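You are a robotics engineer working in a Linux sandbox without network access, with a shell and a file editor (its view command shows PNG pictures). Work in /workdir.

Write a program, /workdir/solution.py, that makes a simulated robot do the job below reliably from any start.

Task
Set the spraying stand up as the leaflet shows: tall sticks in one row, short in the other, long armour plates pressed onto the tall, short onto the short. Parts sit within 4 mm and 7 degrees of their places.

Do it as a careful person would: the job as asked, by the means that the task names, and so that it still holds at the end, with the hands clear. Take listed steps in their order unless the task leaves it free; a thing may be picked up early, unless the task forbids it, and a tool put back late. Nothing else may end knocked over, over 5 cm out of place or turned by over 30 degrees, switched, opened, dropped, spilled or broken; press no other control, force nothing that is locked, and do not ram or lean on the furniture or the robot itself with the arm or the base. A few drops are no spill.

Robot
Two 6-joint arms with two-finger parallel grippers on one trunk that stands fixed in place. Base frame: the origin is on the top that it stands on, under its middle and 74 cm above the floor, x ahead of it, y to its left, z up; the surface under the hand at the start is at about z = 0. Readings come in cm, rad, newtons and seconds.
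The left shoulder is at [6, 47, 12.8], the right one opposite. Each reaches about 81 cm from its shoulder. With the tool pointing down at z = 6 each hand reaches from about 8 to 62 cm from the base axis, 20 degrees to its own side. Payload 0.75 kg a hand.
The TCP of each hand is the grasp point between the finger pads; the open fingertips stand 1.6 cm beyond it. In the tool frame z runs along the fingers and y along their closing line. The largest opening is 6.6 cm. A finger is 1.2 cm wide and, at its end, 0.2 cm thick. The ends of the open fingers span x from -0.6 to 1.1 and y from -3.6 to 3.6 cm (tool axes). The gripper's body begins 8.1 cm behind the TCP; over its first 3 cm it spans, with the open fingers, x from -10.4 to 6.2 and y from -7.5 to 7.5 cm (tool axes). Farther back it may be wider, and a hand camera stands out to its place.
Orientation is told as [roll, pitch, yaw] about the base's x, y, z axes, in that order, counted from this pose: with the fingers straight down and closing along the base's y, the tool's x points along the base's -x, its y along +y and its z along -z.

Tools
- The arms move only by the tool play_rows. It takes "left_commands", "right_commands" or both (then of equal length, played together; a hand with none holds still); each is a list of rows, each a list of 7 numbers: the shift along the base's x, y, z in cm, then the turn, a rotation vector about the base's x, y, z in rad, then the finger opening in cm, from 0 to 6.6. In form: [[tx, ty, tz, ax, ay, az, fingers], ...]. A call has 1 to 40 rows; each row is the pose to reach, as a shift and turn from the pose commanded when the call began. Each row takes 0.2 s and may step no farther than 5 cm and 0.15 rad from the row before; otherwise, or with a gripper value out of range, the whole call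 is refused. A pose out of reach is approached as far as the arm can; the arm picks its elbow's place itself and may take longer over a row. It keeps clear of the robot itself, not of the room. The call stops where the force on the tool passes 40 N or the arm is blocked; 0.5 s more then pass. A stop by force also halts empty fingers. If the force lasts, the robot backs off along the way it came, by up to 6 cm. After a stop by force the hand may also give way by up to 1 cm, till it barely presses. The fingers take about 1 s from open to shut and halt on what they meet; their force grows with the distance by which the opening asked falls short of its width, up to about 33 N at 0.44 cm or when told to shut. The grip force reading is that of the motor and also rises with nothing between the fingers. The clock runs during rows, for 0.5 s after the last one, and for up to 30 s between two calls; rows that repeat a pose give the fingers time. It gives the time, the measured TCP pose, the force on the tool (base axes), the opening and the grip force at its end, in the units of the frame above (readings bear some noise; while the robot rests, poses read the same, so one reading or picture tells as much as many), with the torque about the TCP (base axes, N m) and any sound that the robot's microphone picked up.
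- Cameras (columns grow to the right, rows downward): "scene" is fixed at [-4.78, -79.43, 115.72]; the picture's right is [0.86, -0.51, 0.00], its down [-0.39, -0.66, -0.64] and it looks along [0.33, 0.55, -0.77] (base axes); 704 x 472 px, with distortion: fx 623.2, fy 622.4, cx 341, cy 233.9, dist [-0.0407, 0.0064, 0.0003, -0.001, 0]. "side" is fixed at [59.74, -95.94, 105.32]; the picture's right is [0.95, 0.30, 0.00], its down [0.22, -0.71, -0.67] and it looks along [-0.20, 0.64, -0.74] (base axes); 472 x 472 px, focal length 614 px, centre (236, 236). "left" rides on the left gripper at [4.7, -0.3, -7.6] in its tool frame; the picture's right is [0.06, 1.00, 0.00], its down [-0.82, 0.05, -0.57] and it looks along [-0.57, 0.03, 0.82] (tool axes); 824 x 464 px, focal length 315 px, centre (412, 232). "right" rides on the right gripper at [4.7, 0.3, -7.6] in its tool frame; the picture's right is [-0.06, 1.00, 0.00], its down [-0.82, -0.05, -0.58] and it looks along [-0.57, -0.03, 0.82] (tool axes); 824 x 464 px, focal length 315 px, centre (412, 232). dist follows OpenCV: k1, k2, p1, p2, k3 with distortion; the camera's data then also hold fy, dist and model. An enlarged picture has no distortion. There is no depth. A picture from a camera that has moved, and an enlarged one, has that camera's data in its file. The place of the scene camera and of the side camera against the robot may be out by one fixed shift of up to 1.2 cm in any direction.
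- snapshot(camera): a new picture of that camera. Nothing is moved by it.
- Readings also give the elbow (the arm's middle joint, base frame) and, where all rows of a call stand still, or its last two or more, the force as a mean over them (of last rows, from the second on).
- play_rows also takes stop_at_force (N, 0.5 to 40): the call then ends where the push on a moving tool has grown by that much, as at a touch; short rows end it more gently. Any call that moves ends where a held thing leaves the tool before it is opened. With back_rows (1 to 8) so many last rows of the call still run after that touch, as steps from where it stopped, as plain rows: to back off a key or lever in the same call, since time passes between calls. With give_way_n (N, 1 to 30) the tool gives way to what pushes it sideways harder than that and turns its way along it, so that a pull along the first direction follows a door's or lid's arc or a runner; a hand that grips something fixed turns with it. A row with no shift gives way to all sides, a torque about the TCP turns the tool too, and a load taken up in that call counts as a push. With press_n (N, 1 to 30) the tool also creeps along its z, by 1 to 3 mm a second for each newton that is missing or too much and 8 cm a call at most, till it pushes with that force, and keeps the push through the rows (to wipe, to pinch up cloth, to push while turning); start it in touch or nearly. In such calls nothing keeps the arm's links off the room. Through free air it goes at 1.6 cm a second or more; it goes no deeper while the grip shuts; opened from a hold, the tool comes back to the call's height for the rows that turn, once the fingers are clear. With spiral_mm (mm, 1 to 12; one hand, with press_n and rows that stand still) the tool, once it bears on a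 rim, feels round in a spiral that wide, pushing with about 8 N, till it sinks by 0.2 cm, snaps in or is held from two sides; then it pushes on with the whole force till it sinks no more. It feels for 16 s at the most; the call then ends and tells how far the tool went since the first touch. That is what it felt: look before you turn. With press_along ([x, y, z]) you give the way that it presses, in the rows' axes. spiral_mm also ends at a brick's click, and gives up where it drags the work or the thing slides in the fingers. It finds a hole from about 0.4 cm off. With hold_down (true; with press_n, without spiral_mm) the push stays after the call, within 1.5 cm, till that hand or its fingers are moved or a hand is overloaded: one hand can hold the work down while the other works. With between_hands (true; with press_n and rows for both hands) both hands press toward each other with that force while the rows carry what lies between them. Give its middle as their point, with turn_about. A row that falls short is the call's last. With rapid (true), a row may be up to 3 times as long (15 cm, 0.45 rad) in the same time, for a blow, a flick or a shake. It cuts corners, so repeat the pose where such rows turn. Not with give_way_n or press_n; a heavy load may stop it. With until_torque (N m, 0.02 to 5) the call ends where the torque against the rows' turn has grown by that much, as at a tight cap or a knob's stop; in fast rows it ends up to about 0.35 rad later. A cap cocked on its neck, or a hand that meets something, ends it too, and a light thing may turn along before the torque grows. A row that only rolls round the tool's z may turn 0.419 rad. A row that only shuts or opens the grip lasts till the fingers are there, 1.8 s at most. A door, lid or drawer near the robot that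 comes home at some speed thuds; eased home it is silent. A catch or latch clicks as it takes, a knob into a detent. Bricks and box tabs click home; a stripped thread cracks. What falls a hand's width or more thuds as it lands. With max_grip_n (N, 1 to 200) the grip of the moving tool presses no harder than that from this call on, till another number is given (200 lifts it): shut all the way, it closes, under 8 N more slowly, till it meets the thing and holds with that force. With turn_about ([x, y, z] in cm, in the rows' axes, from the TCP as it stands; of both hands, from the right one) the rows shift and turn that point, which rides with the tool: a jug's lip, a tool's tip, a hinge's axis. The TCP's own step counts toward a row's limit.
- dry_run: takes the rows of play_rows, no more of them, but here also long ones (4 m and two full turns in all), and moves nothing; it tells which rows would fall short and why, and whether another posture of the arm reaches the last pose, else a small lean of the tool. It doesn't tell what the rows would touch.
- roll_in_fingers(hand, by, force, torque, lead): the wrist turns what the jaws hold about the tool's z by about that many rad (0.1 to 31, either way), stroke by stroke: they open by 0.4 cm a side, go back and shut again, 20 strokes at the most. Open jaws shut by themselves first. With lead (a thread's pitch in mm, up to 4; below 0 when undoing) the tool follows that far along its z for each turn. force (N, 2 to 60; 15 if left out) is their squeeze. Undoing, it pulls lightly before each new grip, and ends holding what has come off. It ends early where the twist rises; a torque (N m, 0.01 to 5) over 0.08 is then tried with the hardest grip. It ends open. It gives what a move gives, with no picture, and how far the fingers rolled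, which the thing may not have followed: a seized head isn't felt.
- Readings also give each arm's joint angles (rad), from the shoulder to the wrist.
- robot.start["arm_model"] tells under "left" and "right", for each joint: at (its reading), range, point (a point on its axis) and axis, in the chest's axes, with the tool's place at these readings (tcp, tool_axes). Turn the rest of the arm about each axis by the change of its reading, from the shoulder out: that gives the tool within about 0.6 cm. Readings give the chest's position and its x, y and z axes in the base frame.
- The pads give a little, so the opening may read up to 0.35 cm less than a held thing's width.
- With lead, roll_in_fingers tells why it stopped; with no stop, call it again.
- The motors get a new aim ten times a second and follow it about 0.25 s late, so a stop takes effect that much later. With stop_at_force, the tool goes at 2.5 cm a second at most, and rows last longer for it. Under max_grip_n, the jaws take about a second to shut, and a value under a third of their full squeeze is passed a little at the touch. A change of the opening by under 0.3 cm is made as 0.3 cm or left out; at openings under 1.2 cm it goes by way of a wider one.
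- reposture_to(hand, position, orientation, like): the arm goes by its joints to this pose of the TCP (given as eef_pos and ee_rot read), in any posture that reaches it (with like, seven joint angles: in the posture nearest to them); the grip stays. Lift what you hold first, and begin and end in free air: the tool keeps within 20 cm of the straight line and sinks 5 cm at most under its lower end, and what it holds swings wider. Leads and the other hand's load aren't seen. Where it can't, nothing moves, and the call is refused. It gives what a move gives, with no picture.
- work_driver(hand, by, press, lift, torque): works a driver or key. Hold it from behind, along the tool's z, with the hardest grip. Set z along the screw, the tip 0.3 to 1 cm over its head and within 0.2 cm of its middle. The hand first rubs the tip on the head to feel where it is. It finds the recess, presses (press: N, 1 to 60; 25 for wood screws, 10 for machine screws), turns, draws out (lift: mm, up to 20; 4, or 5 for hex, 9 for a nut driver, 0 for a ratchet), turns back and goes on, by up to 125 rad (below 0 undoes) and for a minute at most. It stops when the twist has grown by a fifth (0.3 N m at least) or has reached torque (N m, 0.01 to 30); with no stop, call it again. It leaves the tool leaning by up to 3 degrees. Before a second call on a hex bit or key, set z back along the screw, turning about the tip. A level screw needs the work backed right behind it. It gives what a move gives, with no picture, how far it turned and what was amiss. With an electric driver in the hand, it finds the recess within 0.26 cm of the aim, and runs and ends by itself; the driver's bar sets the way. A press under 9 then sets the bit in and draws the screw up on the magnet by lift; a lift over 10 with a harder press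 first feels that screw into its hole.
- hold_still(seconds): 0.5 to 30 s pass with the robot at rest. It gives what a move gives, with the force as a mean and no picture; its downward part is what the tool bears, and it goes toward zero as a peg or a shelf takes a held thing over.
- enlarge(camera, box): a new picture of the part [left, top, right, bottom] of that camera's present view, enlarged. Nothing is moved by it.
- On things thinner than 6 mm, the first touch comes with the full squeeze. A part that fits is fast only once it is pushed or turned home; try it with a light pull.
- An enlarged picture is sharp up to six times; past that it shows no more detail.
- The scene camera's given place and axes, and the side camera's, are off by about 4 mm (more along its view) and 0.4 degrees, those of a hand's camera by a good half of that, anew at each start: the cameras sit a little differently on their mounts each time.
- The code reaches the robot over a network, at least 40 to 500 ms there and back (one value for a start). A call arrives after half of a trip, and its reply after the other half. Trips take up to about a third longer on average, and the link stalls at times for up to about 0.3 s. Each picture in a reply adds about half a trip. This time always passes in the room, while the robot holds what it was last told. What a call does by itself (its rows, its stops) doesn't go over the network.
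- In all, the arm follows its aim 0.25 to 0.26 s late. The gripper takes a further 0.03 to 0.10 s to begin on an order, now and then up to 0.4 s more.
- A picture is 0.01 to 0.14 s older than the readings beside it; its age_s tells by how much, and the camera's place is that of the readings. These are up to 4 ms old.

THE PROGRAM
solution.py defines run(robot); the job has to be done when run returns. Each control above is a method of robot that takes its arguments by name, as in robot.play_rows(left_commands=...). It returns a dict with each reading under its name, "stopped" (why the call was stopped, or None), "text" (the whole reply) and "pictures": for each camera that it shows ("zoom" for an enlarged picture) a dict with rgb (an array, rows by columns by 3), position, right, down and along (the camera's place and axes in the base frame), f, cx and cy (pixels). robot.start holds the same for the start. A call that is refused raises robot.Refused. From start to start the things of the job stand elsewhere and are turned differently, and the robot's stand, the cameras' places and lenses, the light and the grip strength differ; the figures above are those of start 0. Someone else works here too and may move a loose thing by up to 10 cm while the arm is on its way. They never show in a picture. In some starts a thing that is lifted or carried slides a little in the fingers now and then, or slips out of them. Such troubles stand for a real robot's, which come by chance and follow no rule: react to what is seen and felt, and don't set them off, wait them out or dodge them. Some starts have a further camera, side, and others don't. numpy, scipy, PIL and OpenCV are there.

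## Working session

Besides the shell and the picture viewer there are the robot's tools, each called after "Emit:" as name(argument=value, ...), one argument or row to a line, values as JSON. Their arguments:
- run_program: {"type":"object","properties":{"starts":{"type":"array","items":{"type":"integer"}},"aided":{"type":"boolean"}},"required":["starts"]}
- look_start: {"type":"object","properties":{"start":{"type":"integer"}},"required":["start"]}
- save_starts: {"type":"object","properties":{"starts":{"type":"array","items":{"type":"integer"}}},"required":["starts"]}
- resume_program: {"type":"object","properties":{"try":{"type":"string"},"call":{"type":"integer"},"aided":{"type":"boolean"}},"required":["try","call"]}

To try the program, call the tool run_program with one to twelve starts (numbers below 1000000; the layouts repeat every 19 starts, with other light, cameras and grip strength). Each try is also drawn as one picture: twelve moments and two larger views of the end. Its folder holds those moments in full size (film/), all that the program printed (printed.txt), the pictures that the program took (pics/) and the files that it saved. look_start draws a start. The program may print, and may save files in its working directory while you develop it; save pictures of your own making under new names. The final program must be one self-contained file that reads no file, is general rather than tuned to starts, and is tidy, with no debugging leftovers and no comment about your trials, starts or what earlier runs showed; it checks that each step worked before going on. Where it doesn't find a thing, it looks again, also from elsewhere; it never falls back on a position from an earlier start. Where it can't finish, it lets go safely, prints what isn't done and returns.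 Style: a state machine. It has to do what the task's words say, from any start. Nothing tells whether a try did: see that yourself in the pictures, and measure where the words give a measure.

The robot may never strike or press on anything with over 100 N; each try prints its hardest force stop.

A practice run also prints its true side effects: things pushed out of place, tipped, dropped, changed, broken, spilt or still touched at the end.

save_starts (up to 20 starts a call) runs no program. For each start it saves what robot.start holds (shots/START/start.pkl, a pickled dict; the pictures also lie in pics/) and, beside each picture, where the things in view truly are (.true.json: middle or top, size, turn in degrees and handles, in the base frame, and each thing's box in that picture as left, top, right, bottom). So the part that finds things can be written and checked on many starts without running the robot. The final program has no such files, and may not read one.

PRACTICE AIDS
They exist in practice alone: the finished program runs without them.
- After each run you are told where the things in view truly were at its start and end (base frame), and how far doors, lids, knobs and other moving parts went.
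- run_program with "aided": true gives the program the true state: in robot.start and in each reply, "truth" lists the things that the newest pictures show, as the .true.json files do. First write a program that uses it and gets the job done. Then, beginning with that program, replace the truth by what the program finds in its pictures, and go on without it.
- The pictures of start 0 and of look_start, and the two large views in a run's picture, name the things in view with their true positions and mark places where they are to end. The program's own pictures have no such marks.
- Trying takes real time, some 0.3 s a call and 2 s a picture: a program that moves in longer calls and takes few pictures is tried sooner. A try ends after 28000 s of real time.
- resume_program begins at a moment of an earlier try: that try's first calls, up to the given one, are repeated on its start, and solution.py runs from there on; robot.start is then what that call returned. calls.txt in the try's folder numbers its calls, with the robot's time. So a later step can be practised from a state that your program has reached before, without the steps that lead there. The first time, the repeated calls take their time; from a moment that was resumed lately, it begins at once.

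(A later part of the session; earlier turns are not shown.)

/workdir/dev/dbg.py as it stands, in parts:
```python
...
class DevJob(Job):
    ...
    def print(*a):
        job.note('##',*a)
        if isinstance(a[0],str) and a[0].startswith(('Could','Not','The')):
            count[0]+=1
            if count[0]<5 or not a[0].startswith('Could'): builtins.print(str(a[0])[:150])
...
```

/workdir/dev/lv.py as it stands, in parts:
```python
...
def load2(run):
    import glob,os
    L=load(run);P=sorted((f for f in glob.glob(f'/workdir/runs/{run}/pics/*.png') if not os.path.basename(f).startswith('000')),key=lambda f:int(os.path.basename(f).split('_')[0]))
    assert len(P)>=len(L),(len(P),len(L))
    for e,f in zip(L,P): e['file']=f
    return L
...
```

Emit:
run_program(
  starts=[88,89,90,91,92,93,94,95,96,97,98,99],
  aided=true,
)

```text
start 88: the program ran to its end; ended at 948 s after 537 calls; force stops 0; side effects: none; picture: runs/031_start88/film.png
truly, at the start (base frame, cm): tall painting stick middle [39.0, 19.0, 6.1], turned -90.0 degrees; tall painting stick middle [39.0, 24.0, 6.1], turned -90.0 degrees; tall painting stick middle [39.0, 29.0, 6.1], turned -90.0 degrees; tall painting stick middle [39.0, 34.0, 6.1], turned -90.0 degrees; short painting stick middle [39.0, -19.0, 4.6], turned -90.0 degrees; short painting stick middle [39.0, -24.0, 4.6], turned -90.0 degrees; short painting stick middle [39.0, -29.0, 4.6], turned -90.0 degrees; short painting stick middle [39.0, -34.0, 4.6], turned -90.0 degrees; long bent armour plate middle [33.8, 15.4, 1.5], turned 25.0 degrees; long bent armour plate middle [46.6, 41.2, 0.7], turned -90.0 degrees; long bent armour plate middle [14.5, -3.3, 1.2], turned 44.0 degrees; long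 bent armour plate middle [8.5, 14.0, 0.7], turned -43.0 degrees; short bent armour plate middle [44.2, -18.7, 1.5], turned 24.0 degrees; short bent armour plate middle [35.1, -29.5, 1.5], turned -151.0 degrees; short bent armour plate middle [20.1, -9.8, 1.5], turned 131.0 degrees; short bent armour plate middle [18.8, -33.8, 1.5], turned 110.0 degrees
truly, at the end (base frame, cm): tall painting stick middle [39.1, 8.1, 6.5], turned -106.0 degrees; tall painting stick middle [39.1, 2.7, 6.5], turned -91.0 degrees; tall painting stick middle [39.1, -2.7, 6.5], turned -123.0 degrees; tall painting stick middle [39.2, -8.1, 6.5], turned -106.0 degrees; short painting stick middle [33.7, 8.1, 5.0], turned -150.0 degrees; short painting stick middle [33.8, -8.1, 5.0], turned -98.0 degrees; short painting stick middle [33.8, -2.7, 5.0], turned -112.0 degrees; short painting stick middle [33.7, 2.7, 5.0], turned -117.0 degrees; long bent armour plate middle [39.1, 8.1, 11.2], turned 91.0 degrees; long bent armour plate middle [39.2, -8.1, 11.2], turned 91.0 degrees; long bent armour plate middle [39.1, -2.7, 11.2], turned -90.0 degrees; long bent armour plate middle [39.1, 2.7, 11.2], turned -90.0 degrees; short bent armour plate middle [33.8, -2.7, 8.2], turned 89.0 degrees; short bent armour plate middle [33.8, -8.1, 8.2], turned -90.0 degrees; short bent armour plate middle [33.7, 2.7, 8.2], turned 91.0 degrees; short bent armour plate middle [33.7, 8.1, 8.2], turned -89.0 degrees
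Could not close the fingers on the part: the long plate is not where it was
The stand is set up.
real 1660 cpu 90 troubles 1

start 89: the program ran to its end; ended at 907 s after 567 calls; force stops 0; side effects: none; picture: runs/031_start89/film.png
truly, at the start (base frame, cm): tall painting stick middle [39.0, 19.0, 6.1], turned -90.0 degrees; tall painting stick middle [39.0, 24.0, 6.1], turned -90.0 degrees; tall painting stick middle [39.0, 29.0, 6.1], turned -90.0 degrees; tall painting stick middle [39.0, 34.0, 6.1], turned -90.0 degrees; short painting stick middle [39.0, -19.0, 4.6], turned -90.0 degrees; short painting stick middle [39.0, -24.0, 4.6], turned -90.0 degrees; short painting stick middle [39.0, -29.0, 4.6], turned -90.0 degrees; short painting stick middle [39.0, -34.0, 4.6], turned -90.0 degrees; long bent armour plate middle [27.9, 10.2, 1.5], turned -90.0 degrees; long bent armour plate middle [28.8, 39.3, 1.5], turned 61.0 degrees; long bent armour plate middle [18.5, 19.4, 1.5], turned 12.0 degrees; long bent armour plate middle [19.4, 3.2, 1.5], turned 47.0 degrees; short bent armour plate middle [43.4, -14.7, 1.5], turned -16.0 degrees; short bent armour plate middle [37.0, -39.1, 1.5], turned -68.0 degrees; short bent armour plate middle [23.6, -7.4, 1.5], turned -124.0 degrees; short bent armour plate middle [15.9, -29.8, 1.5], turned 150.0 degrees
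truly, at the end (base frame, cm): tall painting stick middle [39.1, 8.1, 6.5], turned -100.0 degrees; tall painting stick middle [39.2, 2.7, 6.5], turned -82.0 degrees; tall painting stick middle [39.2, -2.7, 6.5], turned -120.0 degrees; tall painting stick middle [39.3, -8.1, 6.5], turned -104.0 degrees; short painting stick middle [33.8, 8.1, 5.0], turned -148.0 degrees; short painting stick middle [33.9, -8.1, 5.0], turned -105.0 degrees; short painting stick middle [33.8, -2.7, 5.0], turned -119.0 degrees; short painting stick middle [33.8, 2.7, 5.0], turned -129.0 degrees; long bent armour plate middle [39.3, -8.1, 11.2], turned -89.0 degrees; long bent armour plate middle [39.2, -2.7, 11.2], turned 90.0 degrees; long bent armour plate middle [39.2, 2.7, 11.2], turned -89.0 degrees; long bent armour plate middle [39.1, 8.1, 11.2], turned 91.0 degrees; short bent armour plate middle [33.8, -2.7, 8.2], turned -90.0 degrees; short bent armour plate middle [33.9, -8.1, 8.2], turned 90.0 degrees; short bent armour plate middle [33.8, 2.7, 8.2], turned -90.0 degrees; short bent armour plate middle [33.8, 8.1, 8.2], turned 90.0 degrees
Could not close the fingers on the part: the short plate is not where it was
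The stand is set up.
real 1674 cpu 109 troubles 1

start 90: the program ran to its end; ended at 924 s after 565 calls; force stops 0; side effects: none; picture: runs/031_start90/film.png
truly, at the start (base frame, cm): tall painting stick middle [44.0, 19.0, 6.1], turned -90.0 degrees; tall painting stick middle [44.0, 24.0, 6.1], turned -90.0 degrees; tall painting stick middle [44.0, 29.0, 6.1], turned -90.0 degrees; tall painting stick middle [44.0, 34.0, 6.1], turned -90.0 degrees; short painting stick middle [44.0, -19.0, 4.6], turned -90.0 degrees; short painting stick middle [44.0, -24.0, 4.6], turned -90.0 degrees; short painting stick middle [44.0, -29.0, 4.6], turned -90.0 degrees; short painting stick middle [44.0, -34.0, 4.6], turned -90.0 degrees; long bent armour plate middle [49.6, 12.0, 1.5], turned 90.0 degrees; long bent armour plate middle [37.4, 39.1, 1.5], turned -25.0 degrees; long bent armour plate middle [23.0, -9.2, 1.5], turned 20.0 degrees; long bent armour plate middle [27.6, 30.4, 1.5], turned 125.0 degrees; short bent armour plate middle [43.5, -14.8, 1.5], turned 19.0 degrees; short bent armour plate middle [39.3, -39.3, 1.5], turned -106.0 degrees; short bent armour plate middle [21.1, -2.0, 1.5], turned 168.0 degrees; short bent armour plate middle [14.7, -22.1, 0.7], turned 167.0 degrees
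truly, at the end (base frame, cm): tall painting stick middle [44.2, -8.1, 6.5], turned 178.0 degrees; tall painting stick middle [44.1, 8.1, 6.5], turned -105.0 degrees; tall painting stick middle [44.1, 2.7, 6.5], turned -92.0 degrees; tall painting stick middle [44.2, -2.7, 6.5], turned -120.0 degrees; short painting stick middle [38.7, 8.1, 5.0], turned -36.0 degrees; short painting stick middle [38.8, -8.1, 5.0], turned -97.0 degrees; short painting stick middle [38.7, 2.7, 5.0], turned -117.0 degrees; short painting stick middle [38.8, -2.7, 5.0], turned -123.0 degrees; long bent armour plate middle [44.1, 8.1, 11.2], turned 90.0 degrees; long bent armour plate middle [44.1, 2.7, 11.2], turned 90.0 degrees; long bent armour plate middle [44.2, -2.7, 11.2], turned -90.0 degrees; long bent armour plate middle [44.2, -8.1, 11.2], turned 90.0 degrees; short bent armour plate middle [38.8, -8.1, 8.2], turned -88.0 degrees; short bent armour plate middle [38.8, -2.7, 8.2], turned -89.0 degrees; short bent armour plate middle [38.7, 2.7, 8.2], turned 90.0 degrees; short bent armour plate middle [38.7, 8.1, 8.2], turned -89.0 degrees
The stand is set up.
real 1622 cpu 106 troubles 0

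start 91: the program ran to its end; ended at 1136 s after 642 calls; force stops 0; side effects: none; picture: runs/031_start91/film.png
truly, at the start (base frame, cm): tall painting stick middle [44.0, 14.0, 6.1], turned -90.0 degrees; tall painting stick middle [44.0, 19.0, 6.1], turned -90.0 degrees; tall painting stick middle [44.0, 24.0, 6.1], turned -90.0 degrees; tall painting stick middle [44.0, 29.0, 6.1], turned -90.0 degrees; short painting stick middle [44.0, -24.0, 4.6], turned -90.0 degrees; short painting stick middle [44.0, -29.0, 4.6], turned -90.0 degrees; short painting stick middle [44.0, -34.0, 4.6], turned -90.0 degrees; short painting stick middle [44.0, -39.0, 4.6], turned -90.0 degrees; long bent armour plate middle [50.2, 14.8, 1.5], turned 157.0 degrees; long bent armour plate middle [48.8, 23.2, 1.5], turned 69.0 degrees; long bent armour plate middle [27.3, -16.2, 1.5], turned -99.0 degrees; long bent armour plate middle [14.9, 11.4, 0.7], turned 29.0 degrees; short bent armour plate middle [32.2, -19.4, 1.5], turned 68.0 degrees; short bent armour plate middle [40.8, -29.5, 1.5], turned -111.0 degrees; short bent armour plate middle [14.3, -4.5, 0.7], turned -17.0 degrees; short bent armour plate middle [17.1, -30.2, 0.7], turned 35.0 degrees
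truly, at the end (base frame, cm): tall painting stick middle [44.1, -13.2, 6.5], turned -151.0 degrees; tall painting stick middle [44.2, -7.7, 6.5], turned -165.0 degrees; tall painting stick middle [44.2, 3.0, 6.5], turned -98.0 degrees; tall painting stick middle [44.2, -2.4, 6.5], turned -104.0 degrees; short painting stick middle [38.8, 3.1, 5.0], turned -46.0 degrees; short painting stick middle [38.8, -13.1, 5.0], turned -84.0 degrees; short painting stick middle [38.8, -7.7, 5.0], turned -97.0 degrees; short painting stick middle [38.8, -2.3, 5.0], turned -122.0 degrees; long bent armour plate middle [44.2, 3.0, 11.2], turned 86.0 degrees; long bent armour plate middle [44.2, -7.7, 11.2], turned -89.0 degrees; long bent armour plate middle [44.2, -2.4, 11.2], turned 92.0 degrees; long bent armour plate middle [44.1, -13.2, 11.2], turned 89.0 degrees; short bent armour plate middle [38.8, -2.3, 8.2], turned 90.0 degrees; short bent armour plate middle [38.8, -13.1, 8.2], turned 90.0 degrees; short bent armour plate middle [38.8, 3.1, 8.2], turned -90.0 degrees; short bent armour plate middle [38.8, -7.7, 8.2], turned 89.0 degrees
Could not turn a mounted plate into line: the fingers do not get round the long plate
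The stand is set up.
real 1843 cpu 101 troubles 1

start 92: the program ran to its end; ended at 1163 s after 637 calls; force stops 0; side effects: none; picture: runs/031_start92/film.png
truly, at the start (base frame, cm): tall painting stick middle [44.0, 14.0, 6.1], turned -90.0 degrees; tall painting stick middle [44.0, 19.0, 6.1], turned -90.0 degrees; tall painting stick middle [44.0, 24.0, 6.1], turned -90.0 degrees; tall painting stick middle [44.0, 29.0, 6.1], turned -90.0 degrees; short painting stick middle [44.0, -24.0, 4.6], turned -90.0 degrees; short painting stick middle [44.0, -29.0, 4.6], turned -90.0 degrees; short painting stick middle [44.0, -34.0, 4.6], turned -90.0 degrees; short painting stick middle [44.0, -39.0, 4.6], turned -90.0 degrees; long bent armour plate middle [31.2, -2.1, 1.5], turned 13.0 degrees; long bent armour plate middle [30.1, 32.7, 1.5], turned 161.0 degrees; long bent armour plate middle [18.1, -14.3, 0.7], turned 177.0 degrees; long bent armour plate middle [27.2, -7.0, 1.5], turned -142.0 degrees; short bent armour plate middle [32.6, -16.5, 1.5], turned 142.0 degrees; short bent armour plate middle [50.4, -42.9, 1.5], turned -17.0 degrees; short bent armour plate middle [21.1, -0.9, 1.5], turned -41.0 degrees; short bent armour plate middle [20.0, -34.3, 1.3], turned -54.0 degrees
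truly, at the end (base frame, cm): tall painting stick middle [44.2, -13.1, 6.5], turned 93.0 degrees; tall painting stick middle [44.2, -7.7, 6.5], turned -80.0 degrees; tall painting stick middle [44.1, 3.1, 6.5], turned -103.0 degrees; tall painting stick middle [44.2, -2.3, 6.5], turned -113.0 degrees; short painting stick middle [38.7, 3.0, 5.0], turned -44.0 degrees; short painting stick middle [38.8, -13.1, 5.0], turned -99.0 degrees; short painting stick middle [38.8, -7.7, 5.0], turned -111.0 degrees; short painting stick middle [38.7, -2.4, 5.0], turned -118.0 degrees; long bent armour plate middle [44.1, 3.1, 11.2], turned -89.0 degrees; long bent armour plate middle [44.2, -13.1, 11.2], turned 90.0 degrees; long bent armour plate middle [44.2, -7.7, 11.2], turned -91.0 degrees; long bent armour plate middle [44.2, -2.3, 11.2], turned -89.0 degrees; short bent armour plate middle [38.7, 3.0, 8.2], turned -90.0 degrees; short bent armour plate middle [38.7, -2.4, 8.2], turned 90.0 degrees; short bent armour plate middle [38.8, -7.7, 8.2], turned 89.0 degrees; short bent armour plate middle [38.8, -13.1, 8.2], turned -89.0 degrees
The stand is set up.
real 2011 cpu 116 troubles 0

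start 93: the program ran to its end; ended at 1087 s after 584 calls; force stops 0; side effects: none; picture: runs/031_start93/film.png
truly, at the start (base frame, cm): tall painting stick middle [44.0, 9.0, 6.1], turned -90.0 degrees; tall painting stick middle [44.0, 14.0, 6.1], turned -90.0 degrees; tall painting stick middle [44.0, 19.0, 6.1], turned -90.0 degrees; tall painting stick middle [44.0, 24.0, 6.1], turned -90.0 degrees; short painting stick middle [44.0, -29.0, 4.6], turned -90.0 degrees; short painting stick middle [44.0, -34.0, 4.6], turned -90.0 degrees; short painting stick middle [44.0, -39.0, 4.6], turned -90.0 degrees; short painting stick middle [44.0, -44.0, 4.6], turned -90.0 degrees; long bent armour plate middle [35.1, 10.7, 1.5], turned 46.0 degrees; long bent armour plate middle [39.8, 20.8, 1.5], turned 168.0 degrees; long bent armour plate middle [24.7, -1.9, 1.5], turned -89.0 degrees; long bent armour plate middle [30.0, -12.5, 1.5], turned 22.0 degrees; short bent armour plate middle [47.7, -26.6, 1.5], turned 128.0 degrees; short bent armour plate middle [35.3, -47.0, 1.5], turned 169.0 degrees; short bent armour plate middle [19.5, -16.3, 1.1], turned -171.0 degrees; short bent armour plate middle [23.6, -40.6, 1.5], turned 172.0 degrees
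truly, at the end (base frame, cm): tall painting stick middle [44.2, -18.1, 6.5], turned -158.0 degrees; tall painting stick middle [44.2, -12.8, 6.5], turned -165.0 degrees; tall painting stick middle [44.1, -7.4, 6.5], turned -167.0 degrees; tall painting stick middle [44.2, -2.0, 6.5], turned -109.0 degrees; short painting stick middle [38.7, -18.2, 5.0], turned -88.0 degrees; short painting stick middle [38.7, -12.8, 5.0], turned -118.0 degrees; short painting stick middle [38.7, -7.4, 5.0], turned -120.0 degrees; short painting stick middle [38.8, -2.0, 5.0], turned -77.0 degrees; long bent armour plate middle [44.2, -2.0, 11.2], turned 87.0 degrees; long bent armour plate middle [44.2, -18.1, 11.2], turned -89.0 degrees; long bent armour plate middle [44.1, -7.4, 11.2], turned 88.0 degrees; short bent armour plate middle [38.7, -12.8, 8.2], turned 89.0 degrees; short bent armour plate middle [38.8, -2.0, 8.2], turned -89.0 degrees; short bent armour plate middle [38.7, -7.4, 8.2], turned -89.0 degrees; short bent armour plate middle [38.7, -18.2, 8.2], turned -90.0 degrees; duster middle [23.1, -76.2, 1.6], its own corners [[17.4, -82.6, 0.1], [13.3, -75.4, 0.3], [31.8, -74.3, 0.1], [29.7, -83.1, 0.1]], 27% lying open
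The stand is set up.
real 1898 cpu 95 troubles 0

start 94: the program ran to its end; ended at 717 s after 376 calls; force stops 0; side effects: none; picture: runs/031_start94/film.png
truly, at the start (base frame, cm): tall painting stick middle [44.0, 19.0, 6.1], turned -90.0 degrees; tall painting stick middle [44.0, 24.0, 6.1], turned -90.0 degrees; tall painting stick middle [44.0, 29.0, 6.1], turned -90.0 degrees; tall painting stick middle [44.0, 34.0, 6.1], turned -90.0 degrees; short painting stick middle [44.0, -19.0, 4.6], turned -90.0 degrees; short painting stick middle [44.0, -24.0, 4.6], turned -90.0 degrees; short painting stick middle [44.0, -29.0, 4.6], turned -90.0 degrees; short painting stick middle [44.0, -34.0, 4.6], turned -90.0 degrees; long bent armour plate middle [31.5, 20.9, 1.5], turned -11.0 degrees; long bent armour plate middle [40.1, 25.7, 1.5], turned -93.0 degrees; long bent armour plate middle [14.6, -4.9, 0.7], turned 108.0 degrees; long bent armour plate middle [13.3, 5.8, 0.7], turned 149.0 degrees; short bent armour plate middle [38.7, 15.9, 1.5], turned 17.0 degrees; short bent armour plate middle [32.9, -30.7, 1.5], turned 11.0 degrees; short bent armour plate middle [25.5, -0.5, 1.5], turned 59.0 degrees; short bent armour plate middle [19.9, -27.7, 1.3], turned 147.0 degrees
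truly, at the end (base frame, cm): tall painting stick middle [44.2, -8.0, 6.5], turned 174.0 degrees; tall painting stick middle [44.2, 2.8, 6.5], turned -78.0 degrees; tall painting stick middle [44.2, 8.2, 6.5], turned 1.0 degrees; tall painting stick middle [44.2, -2.6, 6.5], turned -150.0 degrees; short painting stick middle [44.0, -18.9, 4.6], turned -90.0 degrees; short painting stick middle [44.0, -23.9, 4.6], turned -90.0 degrees; short painting stick middle [44.0, -28.9, 4.6], turned -90.0 degrees; short painting stick middle [44.0, -33.9, 4.6], turned -90.0 degrees; long bent armour plate middle [44.2, -8.0, 11.2], turned -89.0 degrees; long bent armour plate middle [44.2, 2.8, 11.2], turned 90.0 degrees; long bent armour plate middle [44.2, -2.6, 11.2], turned -92.0 degrees; long bent armour plate middle [13.3, 5.8, 0.7], turned 149.0 degrees; short bent armour plate middle [38.7, 16.0, 1.5], turned 17.0 degrees; short bent armour plate middle [32.9, -30.6, 1.5], turned 11.0 degrees; short bent armour plate middle [25.5, -0.4, 1.5], turned 59.0 degrees; short bent armour plate middle [19.9, -27.7, 1.3], turned 148.0 degrees
Could not decide which part goes where next: no long plate is in sight and in reach
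Could not decide which part goes where next: no long plate is in sight and in reach
Could not decide which part goes where next: no long plate is in sight and in reach
Not done: long plate 4, short stick 1, short stick 2, short stick 3, short stick 4, short plate 1, short plate 2, short plate 3, short plate 4
real 1062 cpu 87 troubles 18

start 95: the program ran to its end; ended at 1565 s after 917 calls; force stops 1, the hardest at 40 N; side effects: none; picture: runs/031_start95/film.png
truly, at the start (base frame, cm): tall painting stick middle [44.0, 9.0, 6.1], turned -90.0 degrees; tall painting stick middle [44.0, 14.0, 6.1], turned -90.0 degrees; tall painting stick middle [44.0, 19.0, 6.1], turned -90.0 degrees; tall painting stick middle [44.0, 24.0, 6.1], turned -90.0 degrees; short painting stick middle [44.0, -29.0, 4.6], turned -90.0 degrees; short painting stick middle [44.0, -34.0, 4.6], turned -90.0 degrees; short painting stick middle [44.0, -39.0, 4.6], turned -90.0 degrees; short painting stick middle [44.0, -44.0, 4.6], turned -90.0 degrees; long bent armour plate middle [35.1, 4.6, 1.5], turned -14.0 degrees; long bent armour plate middle [48.5, 31.4, 1.0], turned -19.0 degrees; long bent armour plate middle [15.6, -7.0, 0.7], turned -141.0 degrees; long bent armour plate middle [25.6, 23.4, 1.5], turned 119.0 degrees; short bent armour plate middle [38.7, -24.5, 1.5], turned 83.0 degrees; short bent armour plate middle [46.2, -48.2, 1.5], turned 133.0 degrees; short bent armour plate middle [23.2, -6.7, 1.5], turned 99.0 degrees; short bent armour plate middle [27.6, -32.7, 1.5], turned 81.0 degrees
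truly, at the end (base frame, cm): tall painting stick middle [44.1, -18.0, 6.5], turned 71.0 degrees; tall painting stick middle [44.1, -12.6, 6.5], turned 147.0 degrees; tall painting stick middle [44.1, -7.3, 6.5], turned -178.0 degrees; tall painting stick middle [44.2, -1.9, 6.5], turned -65.0 degrees; short painting stick middle [38.7, -18.1, 5.0], turned -98.0 degrees; short painting stick middle [38.8, -12.7, 5.0], turned 153.0 degrees; short painting stick middle [38.7, -7.3, 5.0], turned -172.0 degrees; short painting stick middle [38.7, -1.8, 5.0], turned 46.0 degrees; long bent armour plate middle [44.1, -7.3, 11.2], turned 89.0 degrees; long bent armour plate middle [44.1, -18.0, 11.2], turned -90.0 degrees; long bent armour plate middle [44.2, -1.9, 11.2], turned 144.0 degrees; long bent armour plate middle [44.1, -12.6, 11.2], turned 87.0 degrees; short bent armour plate middle [38.8, -12.7, 8.2], turned 89.0 degrees; short bent armour plate middle [38.7, -18.1, 8.2], turned -90.0 degrees; short bent armour plate middle [38.7, -1.8, 8.2], turned 90.0 degrees; short bent armour plate middle [38.7, -7.3, 8.2], turned 90.0 degrees
Could not press a plate onto its stick: the long plate does not go onto its pin
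Could not press a plate onto its stick: the long plate does not go onto its pin
Could not line the part up just above its place: the long plate does not come over its place
Could not press a stiff plate home with the shut fingers: the right arm was stopped: stopped in row 3 (right hand): the force on the tool passed its l
Not done: long plate 4
real 2335 cpu 135 troubles 4

start 96: the program ran to its end; ended at 946 s after 583 calls; force stops 0; side effects: none; picture: runs/031_start96/film.png
truly, at the start (base frame, cm): tall painting stick middle [44.0, 14.0, 6.1], turned -90.0 degrees; tall painting stick middle [44.0, 19.0, 6.1], turned -90.0 degrees; tall painting stick middle [44.0, 24.0, 6.1], turned -90.0 degrees; tall painting stick middle [44.0, 29.0, 6.1], turned -90.0 degrees; short painting stick middle [44.0, -24.0, 4.6], turned -90.0 degrees; short painting stick middle [44.0, -29.0, 4.6], turned -90.0 degrees; short painting stick middle [44.0, -34.0, 4.6], turned -90.0 degrees; short painting stick middle [44.0, -39.0, 4.6], turned -90.0 degrees; long bent armour plate middle [39.4, 10.6, 1.5], turned -24.0 degrees; long bent armour plate middle [36.6, 22.6, 1.5], turned -140.0 degrees; long bent armour plate middle [19.0, -15.4, 1.1], turned -20.0 degrees; long bent armour plate middle [29.9, 9.1, 1.5], turned 1.0 degrees; short bent armour plate middle [40.9, -22.0, 1.5], turned 89.0 degrees; short bent armour plate middle [30.9, -42.6, 1.5], turned -150.0 degrees; short bent armour plate middle [23.4, -22.9, 1.5], turned -75.0 degrees; short bent armour plate middle [23.0, -36.0, 1.5], turned 29.0 degrees
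truly, at the end (base frame, cm): tall painting stick middle [44.2, -13.2, 6.5], turned 178.0 degrees; tall painting stick middle [44.2, -7.8, 6.5], turned -161.0 degrees; tall painting stick middle [44.1, 3.0, 6.5], turned -106.0 degrees; tall painting stick middle [44.1, -2.4, 6.5], turned -78.0 degrees; short painting stick middle [38.8, -13.2, 5.0], turned -104.0 degrees; short painting stick middle [38.8, -7.8, 5.0], turned -115.0 degrees; short painting stick middle [38.7, 3.0, 5.0], turned -63.0 degrees; short painting stick middle [38.7, -2.3, 5.0], turned -89.0 degrees; long bent armour plate middle [44.2, -7.8, 11.2], turned 90.0 degrees; long bent armour plate middle [44.2, -13.2, 11.2], turned 90.0 degrees; long bent armour plate middle [44.1, -2.4, 11.2], turned -90.0 degrees; long bent armour plate middle [44.1, 3.0, 11.2], turned 92.0 degrees; short bent armour plate middle [38.8, -7.8, 8.2], turned 91.0 degrees; short bent armour plate middle [38.7, 3.0, 8.2], turned -90.0 degrees; short bent armour plate middle [38.7, -2.3, 8.2], turned -90.0 degrees; short bent armour plate middle [38.8, -13.2, 8.2], turned 90.0 degrees
The stand is set up.
real 1627 cpu 94 troubles 0

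start 97: the program ran to its end; ended at 1249 s after 669 calls; force stops 0; side effects: none; picture: runs/031_start97/film.png
truly, at the start (base frame, cm): tall painting stick middle [44.0, 14.0, 6.1], turned -90.0 degrees; tall painting stick middle [44.0, 19.0, 6.1], turned -90.0 degrees; tall painting stick middle [44.0, 24.0, 6.1], turned -90.0 degrees; tall painting stick middle [44.0, 29.0, 6.1], turned -90.0 degrees; short painting stick middle [44.0, -24.0, 4.6], turned -90.0 degrees; short painting stick middle [44.0, -29.0, 4.6], turned -90.0 degrees; short painting stick middle [44.0, -34.0, 4.6], turned -90.0 degrees; short painting stick middle [44.0, -39.0, 4.6], turned -90.0 degrees; long bent armour plate middle [31.5, 5.7, 1.5], turned -90.0 degrees; long bent armour plate middle [42.5, 36.6, 1.0], turned 13.0 degrees; long bent armour plate middle [25.2, 26.9, 1.5], turned -85.0 degrees; long bent armour plate middle [21.2, 9.3, 1.5], turned 76.0 degrees; short bent armour plate middle [46.3, -19.3, 1.5], turned -40.0 degrees; short bent armour plate middle [51.9, -45.4, 0.7], turned 114.0 degrees; short bent armour plate middle [24.2, -7.6, 1.5], turned -27.0 degrees; short bent armour plate middle [17.2, -32.3, 0.7], turned -89.0 degrees
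truly, at the end (base frame, cm): tall painting stick middle [44.0, -13.2, 6.5], turned 165.0 degrees; tall painting stick middle [44.0, -7.8, 6.5], turned -167.0 degrees; tall painting stick middle [44.0, 3.1, 6.5], turned -107.0 degrees; tall painting stick middle [44.0, -2.4, 6.5], turned -123.0 degrees; short painting stick middle [38.7, 3.0, 5.0], turned -45.0 degrees; short painting stick middle [38.6, -13.2, 5.0], turned -112.0 degrees; short painting stick middle [38.6, -7.8, 5.0], turned -114.0 degrees; short painting stick middle [38.6, -2.4, 5.0], turned -132.0 degrees; long bent armour plate middle [44.0, 3.1, 11.2], turned -90.0 degrees; long bent armour plate middle [44.0, -13.2, 11.2], turned -91.0 degrees; long bent armour plate middle [44.0, -7.8, 11.2], turned -90.0 degrees; long bent armour plate middle [44.0, -2.4, 11.2], turned 90.0 degrees; short bent armour plate middle [38.6, -7.8, 8.2], turned 90.0 degrees; short bent armour plate middle [38.6, -2.4, 8.2], turned -91.0 degrees; short bent armour plate middle [38.6, -13.2, 8.2], turned 90.0 degrees; short bent armour plate middle [38.7, 3.0, 8.2], turned 90.0 degrees
Could not close the fingers on the part: the short plate is not where it was
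Could not press a stiff plate home with the shut fingers: the fingers do not come over the short plate
The stand is set up.
real 1913 cpu 104 troubles 2

start 98: the program ran to its end; ended at 1059 s after 642 calls; force stops 0; side effects: none; picture: runs/031_start98/film.png
truly, at the start (base frame, cm): tall painting stick middle [44.0, 19.0, 6.1], turned -90.0 degrees; tall painting stick middle [44.0, 24.0, 6.1], turned -90.0 degrees; tall painting stick middle [44.0, 29.0, 6.1], turned -90.0 degrees; tall painting stick middle [44.0, 34.0, 6.1], turned -90.0 degrees; short painting stick middle [44.0, -19.0, 4.6], turned -90.0 degrees; short painting stick middle [44.0, -24.0, 4.6], turned -90.0 degrees; short painting stick middle [44.0, -29.0, 4.6], turned -90.0 degrees; short painting stick middle [44.0, -34.0, 4.6], turned -90.0 degrees; long bent armour plate middle [48.3, 16.0, 1.5], turned 71.0 degrees; long bent armour plate middle [31.6, 37.7, 1.5], turned 63.0 degrees; long bent armour plate middle [22.7, 22.3, 1.5], turned 138.0 degrees; long bent armour plate middle [27.0, 1.4, 1.5], turned 35.0 degrees; short bent armour plate middle [44.5, -14.9, 1.5], turned -143.0 degrees; short bent armour plate middle [51.5, -30.4, 1.0], turned -89.0 degrees; short bent armour plate middle [26.1, 8.8, 1.5], turned 76.0 degrees; short bent armour plate middle [24.0, -25.1, 1.5], turned -17.0 degrees
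truly, at the end (base frame, cm): tall painting stick middle [44.3, -8.1, 6.5], turned -179.0 degrees; tall painting stick middle [44.1, 2.7, 6.5], turned -75.0 degrees; tall painting stick middle [44.1, 8.1, 6.5], turned -110.0 degrees; tall painting stick middle [44.2, -2.7, 6.5], turned -136.0 degrees; short painting stick middle [38.7, 8.1, 5.0], turned -28.0 degrees; short painting stick middle [38.8, -2.7, 5.0], turned -151.0 degrees; short painting stick middle [38.8, -8.2, 5.0], turned -105.0 degrees; short painting stick middle [38.7, 2.7, 5.0], turned -117.0 degrees; long bent armour plate middle [44.1, 8.1, 11.2], turned 90.0 degrees; long bent armour plate middle [44.3, -8.1, 11.2], turned -89.0 degrees; long bent armour plate middle [44.1, 2.7, 11.2], turned -89.0 degrees; long bent armour plate middle [44.2, -2.7, 11.2], turned 91.0 degrees; short bent armour plate middle [38.8, -2.7, 8.2], turned -89.0 degrees; short bent armour plate middle [38.8, -8.2, 8.2], turned -91.0 degrees; short bent armour plate middle [38.7, 2.7, 8.2], turned 91.0 degrees; short bent armour plate middle [38.7, 8.1, 8.2], turned 91.0 degrees
Could not hover over the part and measure it: the short plate does not show where it was
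The stand is set up.
real 1886 cpu 117 troubles 1

start 99: the program ran to its end; ended at 535 s after 301 calls; force stops 0; side effects: none; picture: runs/031_start99/film.png
truly, at the start (base frame, cm): tall painting stick middle [44.0, 14.0, 6.1], turned -90.0 degrees; tall painting stick middle [44.0, 19.0, 6.1], turned -90.0 degrees; tall painting stick middle [44.0, 24.0, 6.1], turned -90.0 degrees; tall painting stick middle [44.0, 29.0, 6.1], turned -90.0 degrees; short painting stick middle [44.0, -24.0, 4.6], turned -90.0 degrees; short painting stick middle [44.0, -29.0, 4.6], turned -90.0 degrees; short painting stick middle [44.0, -34.0, 4.6], turned -90.0 degrees; short painting stick middle [44.0, -39.0, 4.6], turned -90.0 degrees; long bent armour plate middle [48.8, 10.3, 1.5], turned 17.0 degrees; long bent armour plate middle [48.5, 29.0, 1.5], turned -104.0 degrees; long bent armour plate middle [23.6, 12.1, 1.5], turned -68.0 degrees; long bent armour plate middle [25.0, 31.0, 1.5], turned -84.0 degrees; short bent armour plate middle [32.4, 0.0, 1.5], turned -25.0 degrees; short bent armour plate middle [48.1, -40.4, 1.5], turned -4.0 degrees; short bent armour plate middle [21.2, -11.2, 1.5], turned 87.0 degrees; short bent armour plate middle [20.7, -29.8, 1.5], turned -22.0 degrees
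truly, at the end (base frame, cm): tall painting stick middle [44.1, -13.0, 6.5], turned 171.0 degrees; tall painting stick middle [44.1, -7.6, 6.5], turned -150.0 degrees; tall painting stick middle [51.4, 2.6, 0.6], turned 3.0 degrees; tall painting stick middle [44.1, -2.2, 6.5], turned -170.0 degrees; short painting stick middle [44.0, -24.0, 4.6], turned -90.0 degrees; short painting stick middle [44.0, -29.0, 4.6], turned -90.0 degrees; short painting stick middle [44.0, -34.0, 4.6], turned -90.0 degrees; short painting stick middle [44.0, -39.0, 4.6], turned -90.0 degrees; long bent armour plate middle [24.6, 5.2, 1.5], turned -59.0 degrees; long bent armour plate middle [44.1, -2.2, 11.2], turned -90.0 degrees; long bent armour plate middle [44.1, -13.0, 11.2], turned -91.0 degrees; long bent armour plate middle [44.1, -7.6, 11.2], turned -89.0 degrees; short bent armour plate middle [32.4, 0.0, 1.5], turned -25.0 degrees; short bent armour plate middle [48.1, -40.4, 1.5], turned -4.0 degrees; short bent armour plate middle [21.2, -11.2, 1.5], turned 87.0 degrees; short bent armour plate middle [20.7, -29.8, 1.5], turned -22.0 degrees
Could not decide which part goes where next: no tall stick is in sight and in reach
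Could not decide which part goes where next: no tall stick is in sight and in reach
Could not decide which part goes where next: no tall stick is in sight and in reach
Not done: tall stick 4, long plate 4, short stick 1, short stick 2, short stick 3, short stick 4, short plate 1, short plate 2, short plate 3, short p
real 996 cpu 66 troubles 18
```

```bash
cd /workdir/runs; echo 94; tail -32 031_start94/trace.txt | cut -c1-200; echo; echo 99; grep -n -B12 -A6 -m1 'SEARCH>' 031_start99/trace.txt | cut -c1-200
```

```text
94
CHOOSE>SEARCH call 342-342 look 102 t None cpu 0.0 
SEARCH>CHOOSE call 342-344 look 103 t None cpu 0.3 [0, 1, 0, -1]
CHOOSE>SEARCH call 344-344 look 103 t None cpu 0.0 
SEARCH>CHOOSE call 344-348 look 104 t None cpu 0.7 [0, 1, 0, -1]
CHOOSE>SEARCH call 348-348 look 104 t None cpu 0.0 
SEARCH>CHOOSE call 348-350 look 105 t None cpu 0.6 [0, 1, 0, -1]
CHOOSE>SEARCH call 350-350 look 105 t None cpu 0.0 
SEARCH>CHOOSE call 350-352 look 106 t None cpu 1.4 [0, 1, 0, -1]
CHOOSE>SEARCH call 352-352 look 106 t None cpu 0.0 
SEARCH>CHOOSE call 352-354 look 107 t None cpu 1.9 [0, 1, 0, -1]
CHOOSE>SEARCH call 354-354 look 107 t None cpu 0.0 
SEARCH>CHOOSE call 354-357 look 108 t None cpu 0.4 [0, 1, 0, -1]
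CHOOSE>SEARCH call 357-357 look 108 t None cpu 0.0 
SEARCH>CHOOSE call 357-359 look 109 t None cpu 0.4 [0, 1, 0, -1]
CHOOSE>SEARCH call 359-359 look 109 t None cpu 0.0 
SEARCH>CHOOSE call 359-362 look 110 t None cpu 1.0 [0, 1, 0, -1]
CHOOSE>SEARCH call 362-362 look 110 t None cpu 0.0 
SEARCH>CHOOSE call 362-364 look 111 t None cpu 1.3 [0, 1, 0, -1]
CHOOSE>SEARCH call 364-364 look 111 t None cpu 0.0 
SEARCH>CHOOSE call 364-366 look 112 t None cpu 0.5 [0, 1, 0, -1]
CHOOSE>SEARCH call 366-366 look 112 t None cpu 0.0 
SEARCH>CHOOSE call 366-368 look 113 t None cpu 1.2 [0, 1, 0, -1]
CHOOSE>SEARCH call 368-368 look 113 t None cpu 0.0 
SEARCH>CHOOSE call 368-370 look 114 t None cpu 0.5 [0, 1, 0, -1]
CHOOSE>SEARCH call 370-370 look 114 t None cpu 0.0 
SEARCH>CHOOSE call 370-372 look 115 t None cpu 1.9 [0, 1, 0, -1]
CHOOSE>SEARCH call 372-372 look 115 t None cpu 0.0 
SEARCH>CHOOSE call 372-375 look 116 t None cpu 0.8 [0, 1, 0, -1]
## Could not decide which part goes where next: no long plate is in sight and in reach
CHOOSE>RECOVER call 375-375 look 116 t None cpu 0.0 
## Not done: long plate 4, short stick 1, short stick 2, short stick 3, short stick 4, short plate 1, short plate 2, short plate 3, short plate 4
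FINISH>FINISH call 375-376 look 116 t 716.5 cpu 0.0 

99
65-CHECK>CHOOSE call 273-274 look 69 t None cpu 0.6 [ 0.04 -0.03  0.01  0.23  0.48  0.03]True
66-CHOOSE>APPROACH call 274-274 look 69 t None cpu 1.1 left long plate [48.94 10.86  1.4 ] up[-0.  0.  1.] w1.8 -> 3 cost 5.3 z[ 0.24  0.08 -0.97]
67-APPROACH>GRIP call 274-276 look 70 t None cpu 2.2 
68-GRIP>CARRY call 276-283 look 71 t 502.5 cpu 1.4 
69-CARRY>ALIGN call 283-286 look 72 t 509.5 cpu 0.2 
70-ALIGN>CARRY call 286-287 look 73 t None cpu 1.6 
71-CARRY>LAY_ASIDE call 287-288 look 74 t None cpu 0.3 
72-LAY_ASIDE>CHOOSE call 288-294 look 76 t None cpu 0.7 
73-## Could not decide which part goes where next: no tall stick is in sight and in reach
74-CHOOSE>RECOVER call 294-294 look 76 t None cpu 0.5 
75-RECOVER>CHOOSE call 294-296 look 77 t None cpu 0.8 
76-CHOOSE>SEARCH call 296-296 look 77 t None cpu 0.0 
77:SEARCH>CHOOSE call 296-298 look 78 t None cpu 0.5 [0, 0, 0, 0]
78-## Could not decide which part goes where next: no tall stick is in sight and in reach
79-CHOOSE>RECOVER call 298-298 look 78 t None cpu 0.5 
80-RECOVER>CHOOSE call 298-300 look 79 t None cpu 0.3 
81-## Could not decide which part goes where next: no tall stick is in sight and in reach
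82-CHOOSE>RECOVER call 300-300 look 79 t None cpu 0.5 
83-## Not done: tall stick 4, long plate 4, short stick 1, short stick 2, short stick 3, short stick 4, short plate 1, short plate 2, short plate 3, short plate 4
```

```bash
cd /workdir/dev; cat g3.py g6.py n6b.py lv.py q2.py
```

```text
from lv import *
C=pickle.load(open(f'/workdir/runs/{sys.argv[1]}/calls.pkl','rb'));lo,hi=int(sys.argv[2]),int(sys.argv[3]);pat=sys.argv[4];last=set()
for i in range(lo,hi):
    f,k,r=C[i];h='left' if 'left_commands' in k else 'right'
    s=set((t['name'][0]+t['name'].split()[-1][0],*t['centre'],t['tilt'])+((t['yaw'],) if 'plate' in t['name'] else ()) for t in r['truth'] or [] if any(p in t['name'] for p in pat.split(',')))
    print(i,f[:4],h[0],r.get('t'),r.get(h+'_eef_pos',''),r.get(h+'_force',''),r.get(h+'_opening',''),r.get('heard',''),r['stopped'] or '',sorted(s-last) if i>lo else '');last=s
from lv import *
import re,glob,os
rows=[]
for d in sorted(sum((glob.glob(f'/workdir/runs/{p}_start*') for p in sys.argv[1].split(',')),[])):
    if not os.path.exists(d+'/calls.pkl'): continue
    C=pickle.load(open(d+'/calls.pkl','rb'));L=pickle.load(open(d+'/log.pkl','rb'))
    if not L or not C[5][2].get('truth'): continue
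    S=L[min(len(L)-1,30)]['stand']
    state={}
    for l in open(d+'/trace.txt'):
        m=re.match(r'(\w+)>\w+ call (\d+)-(\d+)',l)
        if m:
            for i in range(int(m[2]),int(m[3])): state[i]=(m[1],i-int(m[2]))
    prev=None
    for i,(f,k,r) in enumerate(C):
        T=r.get('truth')
        if not T or f!='play_rows': continue
        st=[t for t in T if 'stick' in t['name'] and t['centre'][2] in(6.5,5.0,6.4,4.9) and abs(apply(inv(S),t['centre'])[1])<10 and abs(apply(inv(S),t['centre'])[0])<4]
        h='left' if 'left_commands' in k else 'right';tcp=np.array(r[h+'_eef_pos'])
        if prev:
            J=[]
            for t in prev:
                if np.linalg.norm((t['centre']-tcp)[:2])<2.8: continue
                u=min([u for u in T if u['name']==t['name']] or [t],key=lambda u:np.linalg.norm(np.subtract(u['centre'],t['centre'])))
                if np.linalg.norm(np.subtract(u['centre'],t['centre']))<0.8: J.append(abs((u['yaw']-t['yaw']+180)%360-180))
            if J and max(J)>12:
                print(d[-11:],i,state.get(i),h[0],'tcp in stand',apply(inv(S),tcp).round(1),'F',r[h+'_force'],'J',np.int_(J),r.get('heard',''))
        prev=st
from lv import *
import re,glob,os,collections
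rows=[]
for d in sorted(sum((glob.glob(f'/workdir/runs/{p}_start*') for p in '016,018,019,024,028,029,030'.split(',')),[])):
    if not os.path.exists(d+'/calls.pkl') or not os.path.exists(d+'/trace.txt'): continue
    C=pickle.load(open(d+'/calls.pkl','rb'));L=pickle.load(open(d+'/log.pkl','rb'))
    if not L or not C[5][2].get('truth'): continue
    ins={}
    def near(T,c,r=1.0): 
        u=[t for t in T or [] if 'stick' in t['name'] and np.linalg.norm(np.subtract(t['centre'],c)[:2])<r and t['tilt']<10]
        return u[0] if u else None
    for l in open(d+'/trace.txt'):
        m=re.match(r'INSERT>RELEASE call (\d+)-(\d+) look (\d+)',l)
        if m:
            a,b,lk=map(int,m.groups());i=b-1
            while C[i][0]!='play_rows': i-=1
            f,k,r=C[i];h='left' if 'left_commands' in k else 'right'
            me=near(C[b-1][2]['truth'],r[h+'_eef_pos'],2.2)
            if me:
                aft=near(C[b+1][2]['truth'],me['centre'])
                ins[tuple(np.round(np.array(me['centre'][:2])/2.7).astype(int))]=dict(c=me['centre'],dz=round(me['centre'][2]-(6.5 if 'tall' in me['name'] else 5.0),1),tilt=me['tilt'],F=r[h+'_force'][2],yaw=aft['yaw'] if aft else me['yaw'],b=b,touched=0)
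        m=re.match(r'PRESS>\w+ call (\d+)-(\d+) look (\d+)',l)
        if not m: continue
        a,b,lk=map(int,m.groups());e=L[lk-1];T0=C[a-1][2]['truth'];h=e['arm'];tcp=e['tool'][:3,3]
        if not T0: continue
        pl=[t for t in T0 if 'plate' in t['name'] and t['centre'][2]>8.6 and np.linalg.norm(t['centre']-tcp)<3]
        if not pl: continue
        pl=pl[0];sts=[t for t in T0 if 'stick' in t['name'] and t['tilt']<10 and abs(apply(inv(e['stand']),t['centre'])[1])<10]
        own=near(sts,pl['centre'])
        if not own: continue
        I=[v for v in ins.values() if np.linalg.norm(np.subtract(v['c'],own['centre'])[:2])<1.2]
        if not I: continue
        I=max(I,key=lambda v:v['b'])
        J=0;prev=[t for t in sts if t is not own]
        for i in range(a,min(b,a+8)):
            T=C[i][2].get('truth') or [];new=[]
            for t in prev:
                u=near(T,t['centre'],.8)
                if u: J=max(J,abs((u['yaw']-t['yaw']+180)%360-180));new.append(u)
            prev=new
        rows.append(dict(run=d[-11:],J=J,kind=pl['name'][0],dz=I['dz'],tilt=I['tilt'],F=I['F'],spun=abs((own['yaw']-I['yaw']+180)%360-180),touched=I['touched'],own=own,pl=pl,call=a))
        I['touched']+=1
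pickle.dump(rows,open('/workdir/v/n6.pkl','wb'))
for r in rows:
    if r['J']>3: print({k:v for k,v in r.items() if k not in('own','pl')})
R=[r for r in rows if not r['touched']]
for name,f,RR in (('touched',lambda r:min(r['touched'],1),rows),('spun',lambda r:r['spun']>3,R),('dz',lambda r:r['dz'],[r for r in R if r['spun']<=3]),('tilt',lambda r:r['tilt'],[r for r in R if r['spun']<=3]),('F',lambda r:int(r['F']//3*3),[r for r in R if r['spun']<=3])):
    print(name,{v:(sum(r['J']>3 for r in RR if f(r)==v),sum(f(r)==v for r in RR)) for v in sorted({f(r) for r in RR})})
import pickle,numpy as np,sys,cv2,json,time
sys.path.insert(0,'/workdir/dev')
from lib import *
np.set_printoptions(precision=2,suppress=True,linewidth=200)
def mkview(e):
    v=View(e['p'],e['bal']);v.T=e['T'];v.tool=e['tool'];v.raw=e['p']['rgb'];v.tag=e.get('tag','');v.e=e
    if e['p']['f']<400: v.hide_fingers(e['opening'])
    return v
def load(run): return pickle.load(open(f'/workdir/runs/{run}/log.pkl','rb'))
def sheet(ims,n=2,scale=1,name='z'):
    ims=list(ims)
    while len(ims)%n: ims.append(ims[0]*0)
    im=np.vstack([np.hstack(ims[i:i+n]) for i in range(0,len(ims),n)])
    if scale!=1: im=cv2.resize(im,None,fx=scale,fy=scale,interpolation=cv2.INTER_AREA)
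    cv2.imwrite(f'/workdir/v/{name}.png',im[:,:,::-1])
def drawbox(im,v,T,half,col=(0,255,0),k=1,o=(0,0)):
    import itertools
    C=np.array(list(itertools.product((-1,1),repeat=3)))
    for i in range(8):
        for j in range(i):
            if np.abs(C[i]-C[j]).sum()==2:
                p=(v.project(apply(T,np.linspace(C[i],C[j],12)*half))-o+0.5)*k-0.5;p=p[np.isfinite(p).all(1)&(np.abs(p)<5000).all(1)]
                if len(p)>1: cv2.polylines(im,[(p*16).astype(np.int32)],False,col,1,cv2.LINE_AA,4)
def truth(s):
    import re
    out=[];on=False
    for l in open('/workdir/v/a1.txt'):
        if l.startswith('start'): on=int(l.split()[1])==s%19;continue
        if on:
            m=re.match(r'\s*(\w+) .*?(\w+) (\[.*?\]) (\[.*?\]) (\S+) (\S+)',l);out.append((m[1]+' '+m[2],np.array(eval(m[3])),float(m[5]),float(m[6]),eval(m[4])))
    return out
def mkworld(L):
    S=L[-1]['stand'];cal=Calibration(('left','right'),np.r_[S[:2,3],np.arctan2(S[1,0],S[0,0])])
    return World(cal,L[0]['mat'],[(6,47,0),(6,-47,0)])
KINDS={k.name:k for k in STEPS}
def load2(run):
    import glob,os
    L=load(run);P=sorted((f for f in glob.glob(f'/workdir/runs/{run}/pics/*.png') if not os.path.basename(f).startswith('000')),key=lambda f:int(os.path.basename(f).split('_')[0]))
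    assert len(P)>=len(L),(len(P),len(L))
    for e,f in zip(L,P): e['file']=f
    return L
def view2(e):
    p=json.load(open(e['file'][:-3]+'json'));p['rgb']=cv2.imread(e['file'])[:,:,::-1]
    v=View(p,e['bal']);v.T=e['T'];v.tool=e['tool'];v.raw=np.ascontiguousarray(p['rgb']);v.e=e;v.marks=e['marks'];v.hide_fingers(e['opening']);v.blend_label(e['mat']);return v
class FakeArm:
    def __init__(s,y): s.kin=type('K',(),dict(shoulder=np.array([6,y,12.8])))
def world2(e,parts=True):
    S=e['stand'];cal=Calibration(('left','right'),np.r_[S[:2,3],np.arctan2(S[1,0],S[0,0])])
    w=World(cal,e['mat'],[FakeArm(47),FakeArm(-47)]);w.racks={KINDS[k]:r for k,r in e['racks'].items()};w.leaflet=e['leaflet']
    if parts:
        w.loose=[Part(KINDS[k],T) for k,T in e['loose']];w.mounted={(KINDS[k],i):Part(KINDS[k],w.seat(KINDS[k],i)) for k,i in e['mounted']}
    return w
def to_true(e,start):
    T=truth(start);m=np.mean([t[1][:2] for t in T if 'stick' in t[0]],0)-[8.65,0]
    return flat_pose(*m,0)@inv(e['mat'])
def tname(t): n=t['name'].split();return n[0]+' '+n[-1]
def crop_draw(v,centre,half,k,draw):
    c=v.project(centre);o=np.maximum((c-half).astype(int),0);im=np.zeros((2*half,2*half,3),np.uint8);a=v.raw[o[1]:o[1]+2*half,o[0]:o[0]+2*half];im[:a.shape[0],:a.shape[1]]=a
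    im=cv2.resize(im,None,fx=k,fy=k,interpolation=cv2.INTER_CUBIC)
    def dots(P,col):
        for p in v.project(P):
            if np.isfinite(p).all(): cv2.circle(im,tuple(((p-o+.5)*k-.5).round().astype(int)),1,col,-1)
    draw(dots);return im
def outline_pts(kind,T,v): return apply(T,kind.outline(apply(inv(T),v.eye))[0])

def plot(x,y,c=None,xr=None,yr=None,title='',w=300,h=300):
    x,y=np.asarray(x,float),np.asarray(y,float);xr=xr or (np.nanmin(x),np.nanmax(x)+1e-9);yr=yr or (np.nanmin(y),np.nanmax(y)+1e-9)
    im=np.full((h,w,3),255,np.uint8);X=lambda v:int((v-xr[0])/(xr[1]-xr[0])*(w-1));Y=lambda v:int((yr[1]-v)/(yr[1]-yr[0])*(h-1))
    for v in np.linspace(*yr,9): cv2.line(im,(0,Y(v)),(w,Y(v)),(220,220,220))
    cv2.line(im,(X(0),0),(X(0),h),(150,150,150));cv2.line(im,(0,Y(0)),(w,Y(0)),(150,150,150));cv2.rectangle(im,(0,0),(w-1,h-1),(0,0,0))
    c=np.zeros(len(x)) if c is None else np.asarray(c,float);c=(c-c.min())/(np.ptp(c)+1e-9)
    for a,b,k in zip(x,y,c):
        if np.isfinite(a+b): cv2.circle(im,(X(a),Y(np.clip(b,*yr))),2,(int(255*k),60,int(255-255*k)),-1)
    cv2.putText(im,f'{title} y{yr[0]:.3g}..{yr[1]:.3g}',(4,14),0,0.45,(0,0,0),1,cv2.LINE_AA);return im
class FakeRobot:
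    def __init__(s,n): s.start=pickle.load(open(f'/workdir/shots/{n%19}/start.pkl','rb'))
def world3(e,st):
    """world with real arms at a log entry"""
    w=world2(e);w.calibration.x=e['x'].copy();r=FakeRobot(st);w.arms=[Arm(r,h,w.calibration) for h in('left','right')]
    for a in w.arms: a.q=a.kin.inverse(pose(a.kin.shoulder+(27,0,11),tool_rotation(0,10*DEG)))
    a=w.arms[e['arm']=='right'];a.q=e['q'];a.opening=e['opening'];return w,a
def yl(T):
    z=T[:3,2];y=T[:3,1];h=np.arctan2(-y[0],y[1]);d=np.array([np.cos(h),np.sin(h),0]);return f'{h/DEG:.0f}/{np.arctan2(z@d,-z[2])/DEG:.0f}'
from lv import *
run=sys.argv[1];L=load2(run);ims=[]
for i in map(int,sys.argv[2:]):
    e=L[i];v=view2(e);v.raw=(255*(v.raw/255)**0.8).astype(np.uint8)
    nx=L[min(i+1,len(L)-1)]
    tgt=e['target'] or nx['target'] or last;last=tgt;c=tgt[1][:3,3]
    def draw(dots):
        for k,T in nx['loose']:
            if np.linalg.norm(T[:3,3]-c)<4: dots(outline_pts(KINDS[k],T,v),(255,0,0))
        if e['target']: dots(outline_pts(KINDS[tgt[0]],tgt[1],v),(0,255,0))
    if not np.isfinite(v.project(c)).all(): continue
    im=crop_draw(v,c,55,3,draw);cv2.putText(im,f"{i} {e['state']}",(5,20),0,0.6,(255,255,255),2);ims.append(im)
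sheet(ims,4)
```

```bash
cd /workdir/dev; python3 g6.py 031; python3 - <<'EOF'
from lv import *
L=load2('031_start94');last=None
for i,e in enumerate(L):
    s=[(k,T[:3,3].round(1).tolist(),T[2,:3].round(1).tolist()) for k,T in e['loose'] if np.linalg.norm(T[:2,3]-[13.3,5.8])<4]
    if s!=last: print(i,e['state'],s)
    last=s
EOF
```

```text
031_start92 202 ('PRESS', 3) r tcp in stand [ 2.8  2.2 12.2] F [7.2, 6.4, 6.9] J [126  65  19] 
031_start92 203 ('PRESS', 4) r tcp in stand [ 2.7  2.2 12.1] F [6.7, 6.6, 7.5] J [24 33  8] 
031_start94 288 ('PRESS', 2) l tcp in stand [ 2.2  1.9 12.4] F [7.1, -8.0, 1.5] J [ 1 23  0] 
031_start94 289 ('PRESS', 3) l tcp in stand [ 2.2  2.1 12.1] F [1.6, -1.4, -1.1] J [ 3 84  3] 
031_start95 193 ('PRESS', 2) r tcp in stand [ 2.7  1.6 12.7] F [3.4, 2.1, 5.5] J [25  3  4] 
031_start95 194 ('PRESS', 3) r tcp in stand [ 2.8  1.6 12.9] F [3.6, 1.3, -1.3] J [31  8] 
031_start95 505 ('RELEASE', 0) r tcp in stand [-2.7 -3.4  6.5] F [-0.9, -1.1, -0.8] J [  1   0  11   6 123] 
031_start99 220 ('PRESS', 3) r tcp in stand [ 2.5 -3.  12.2] F [9.7, 9.3, 3.5] J [ 1 52] 
0 ORIENT []
12 SEARCH [('short plate', [13.8, 6.0, 0.6], [0.0, -0.0, 1.0])]
```

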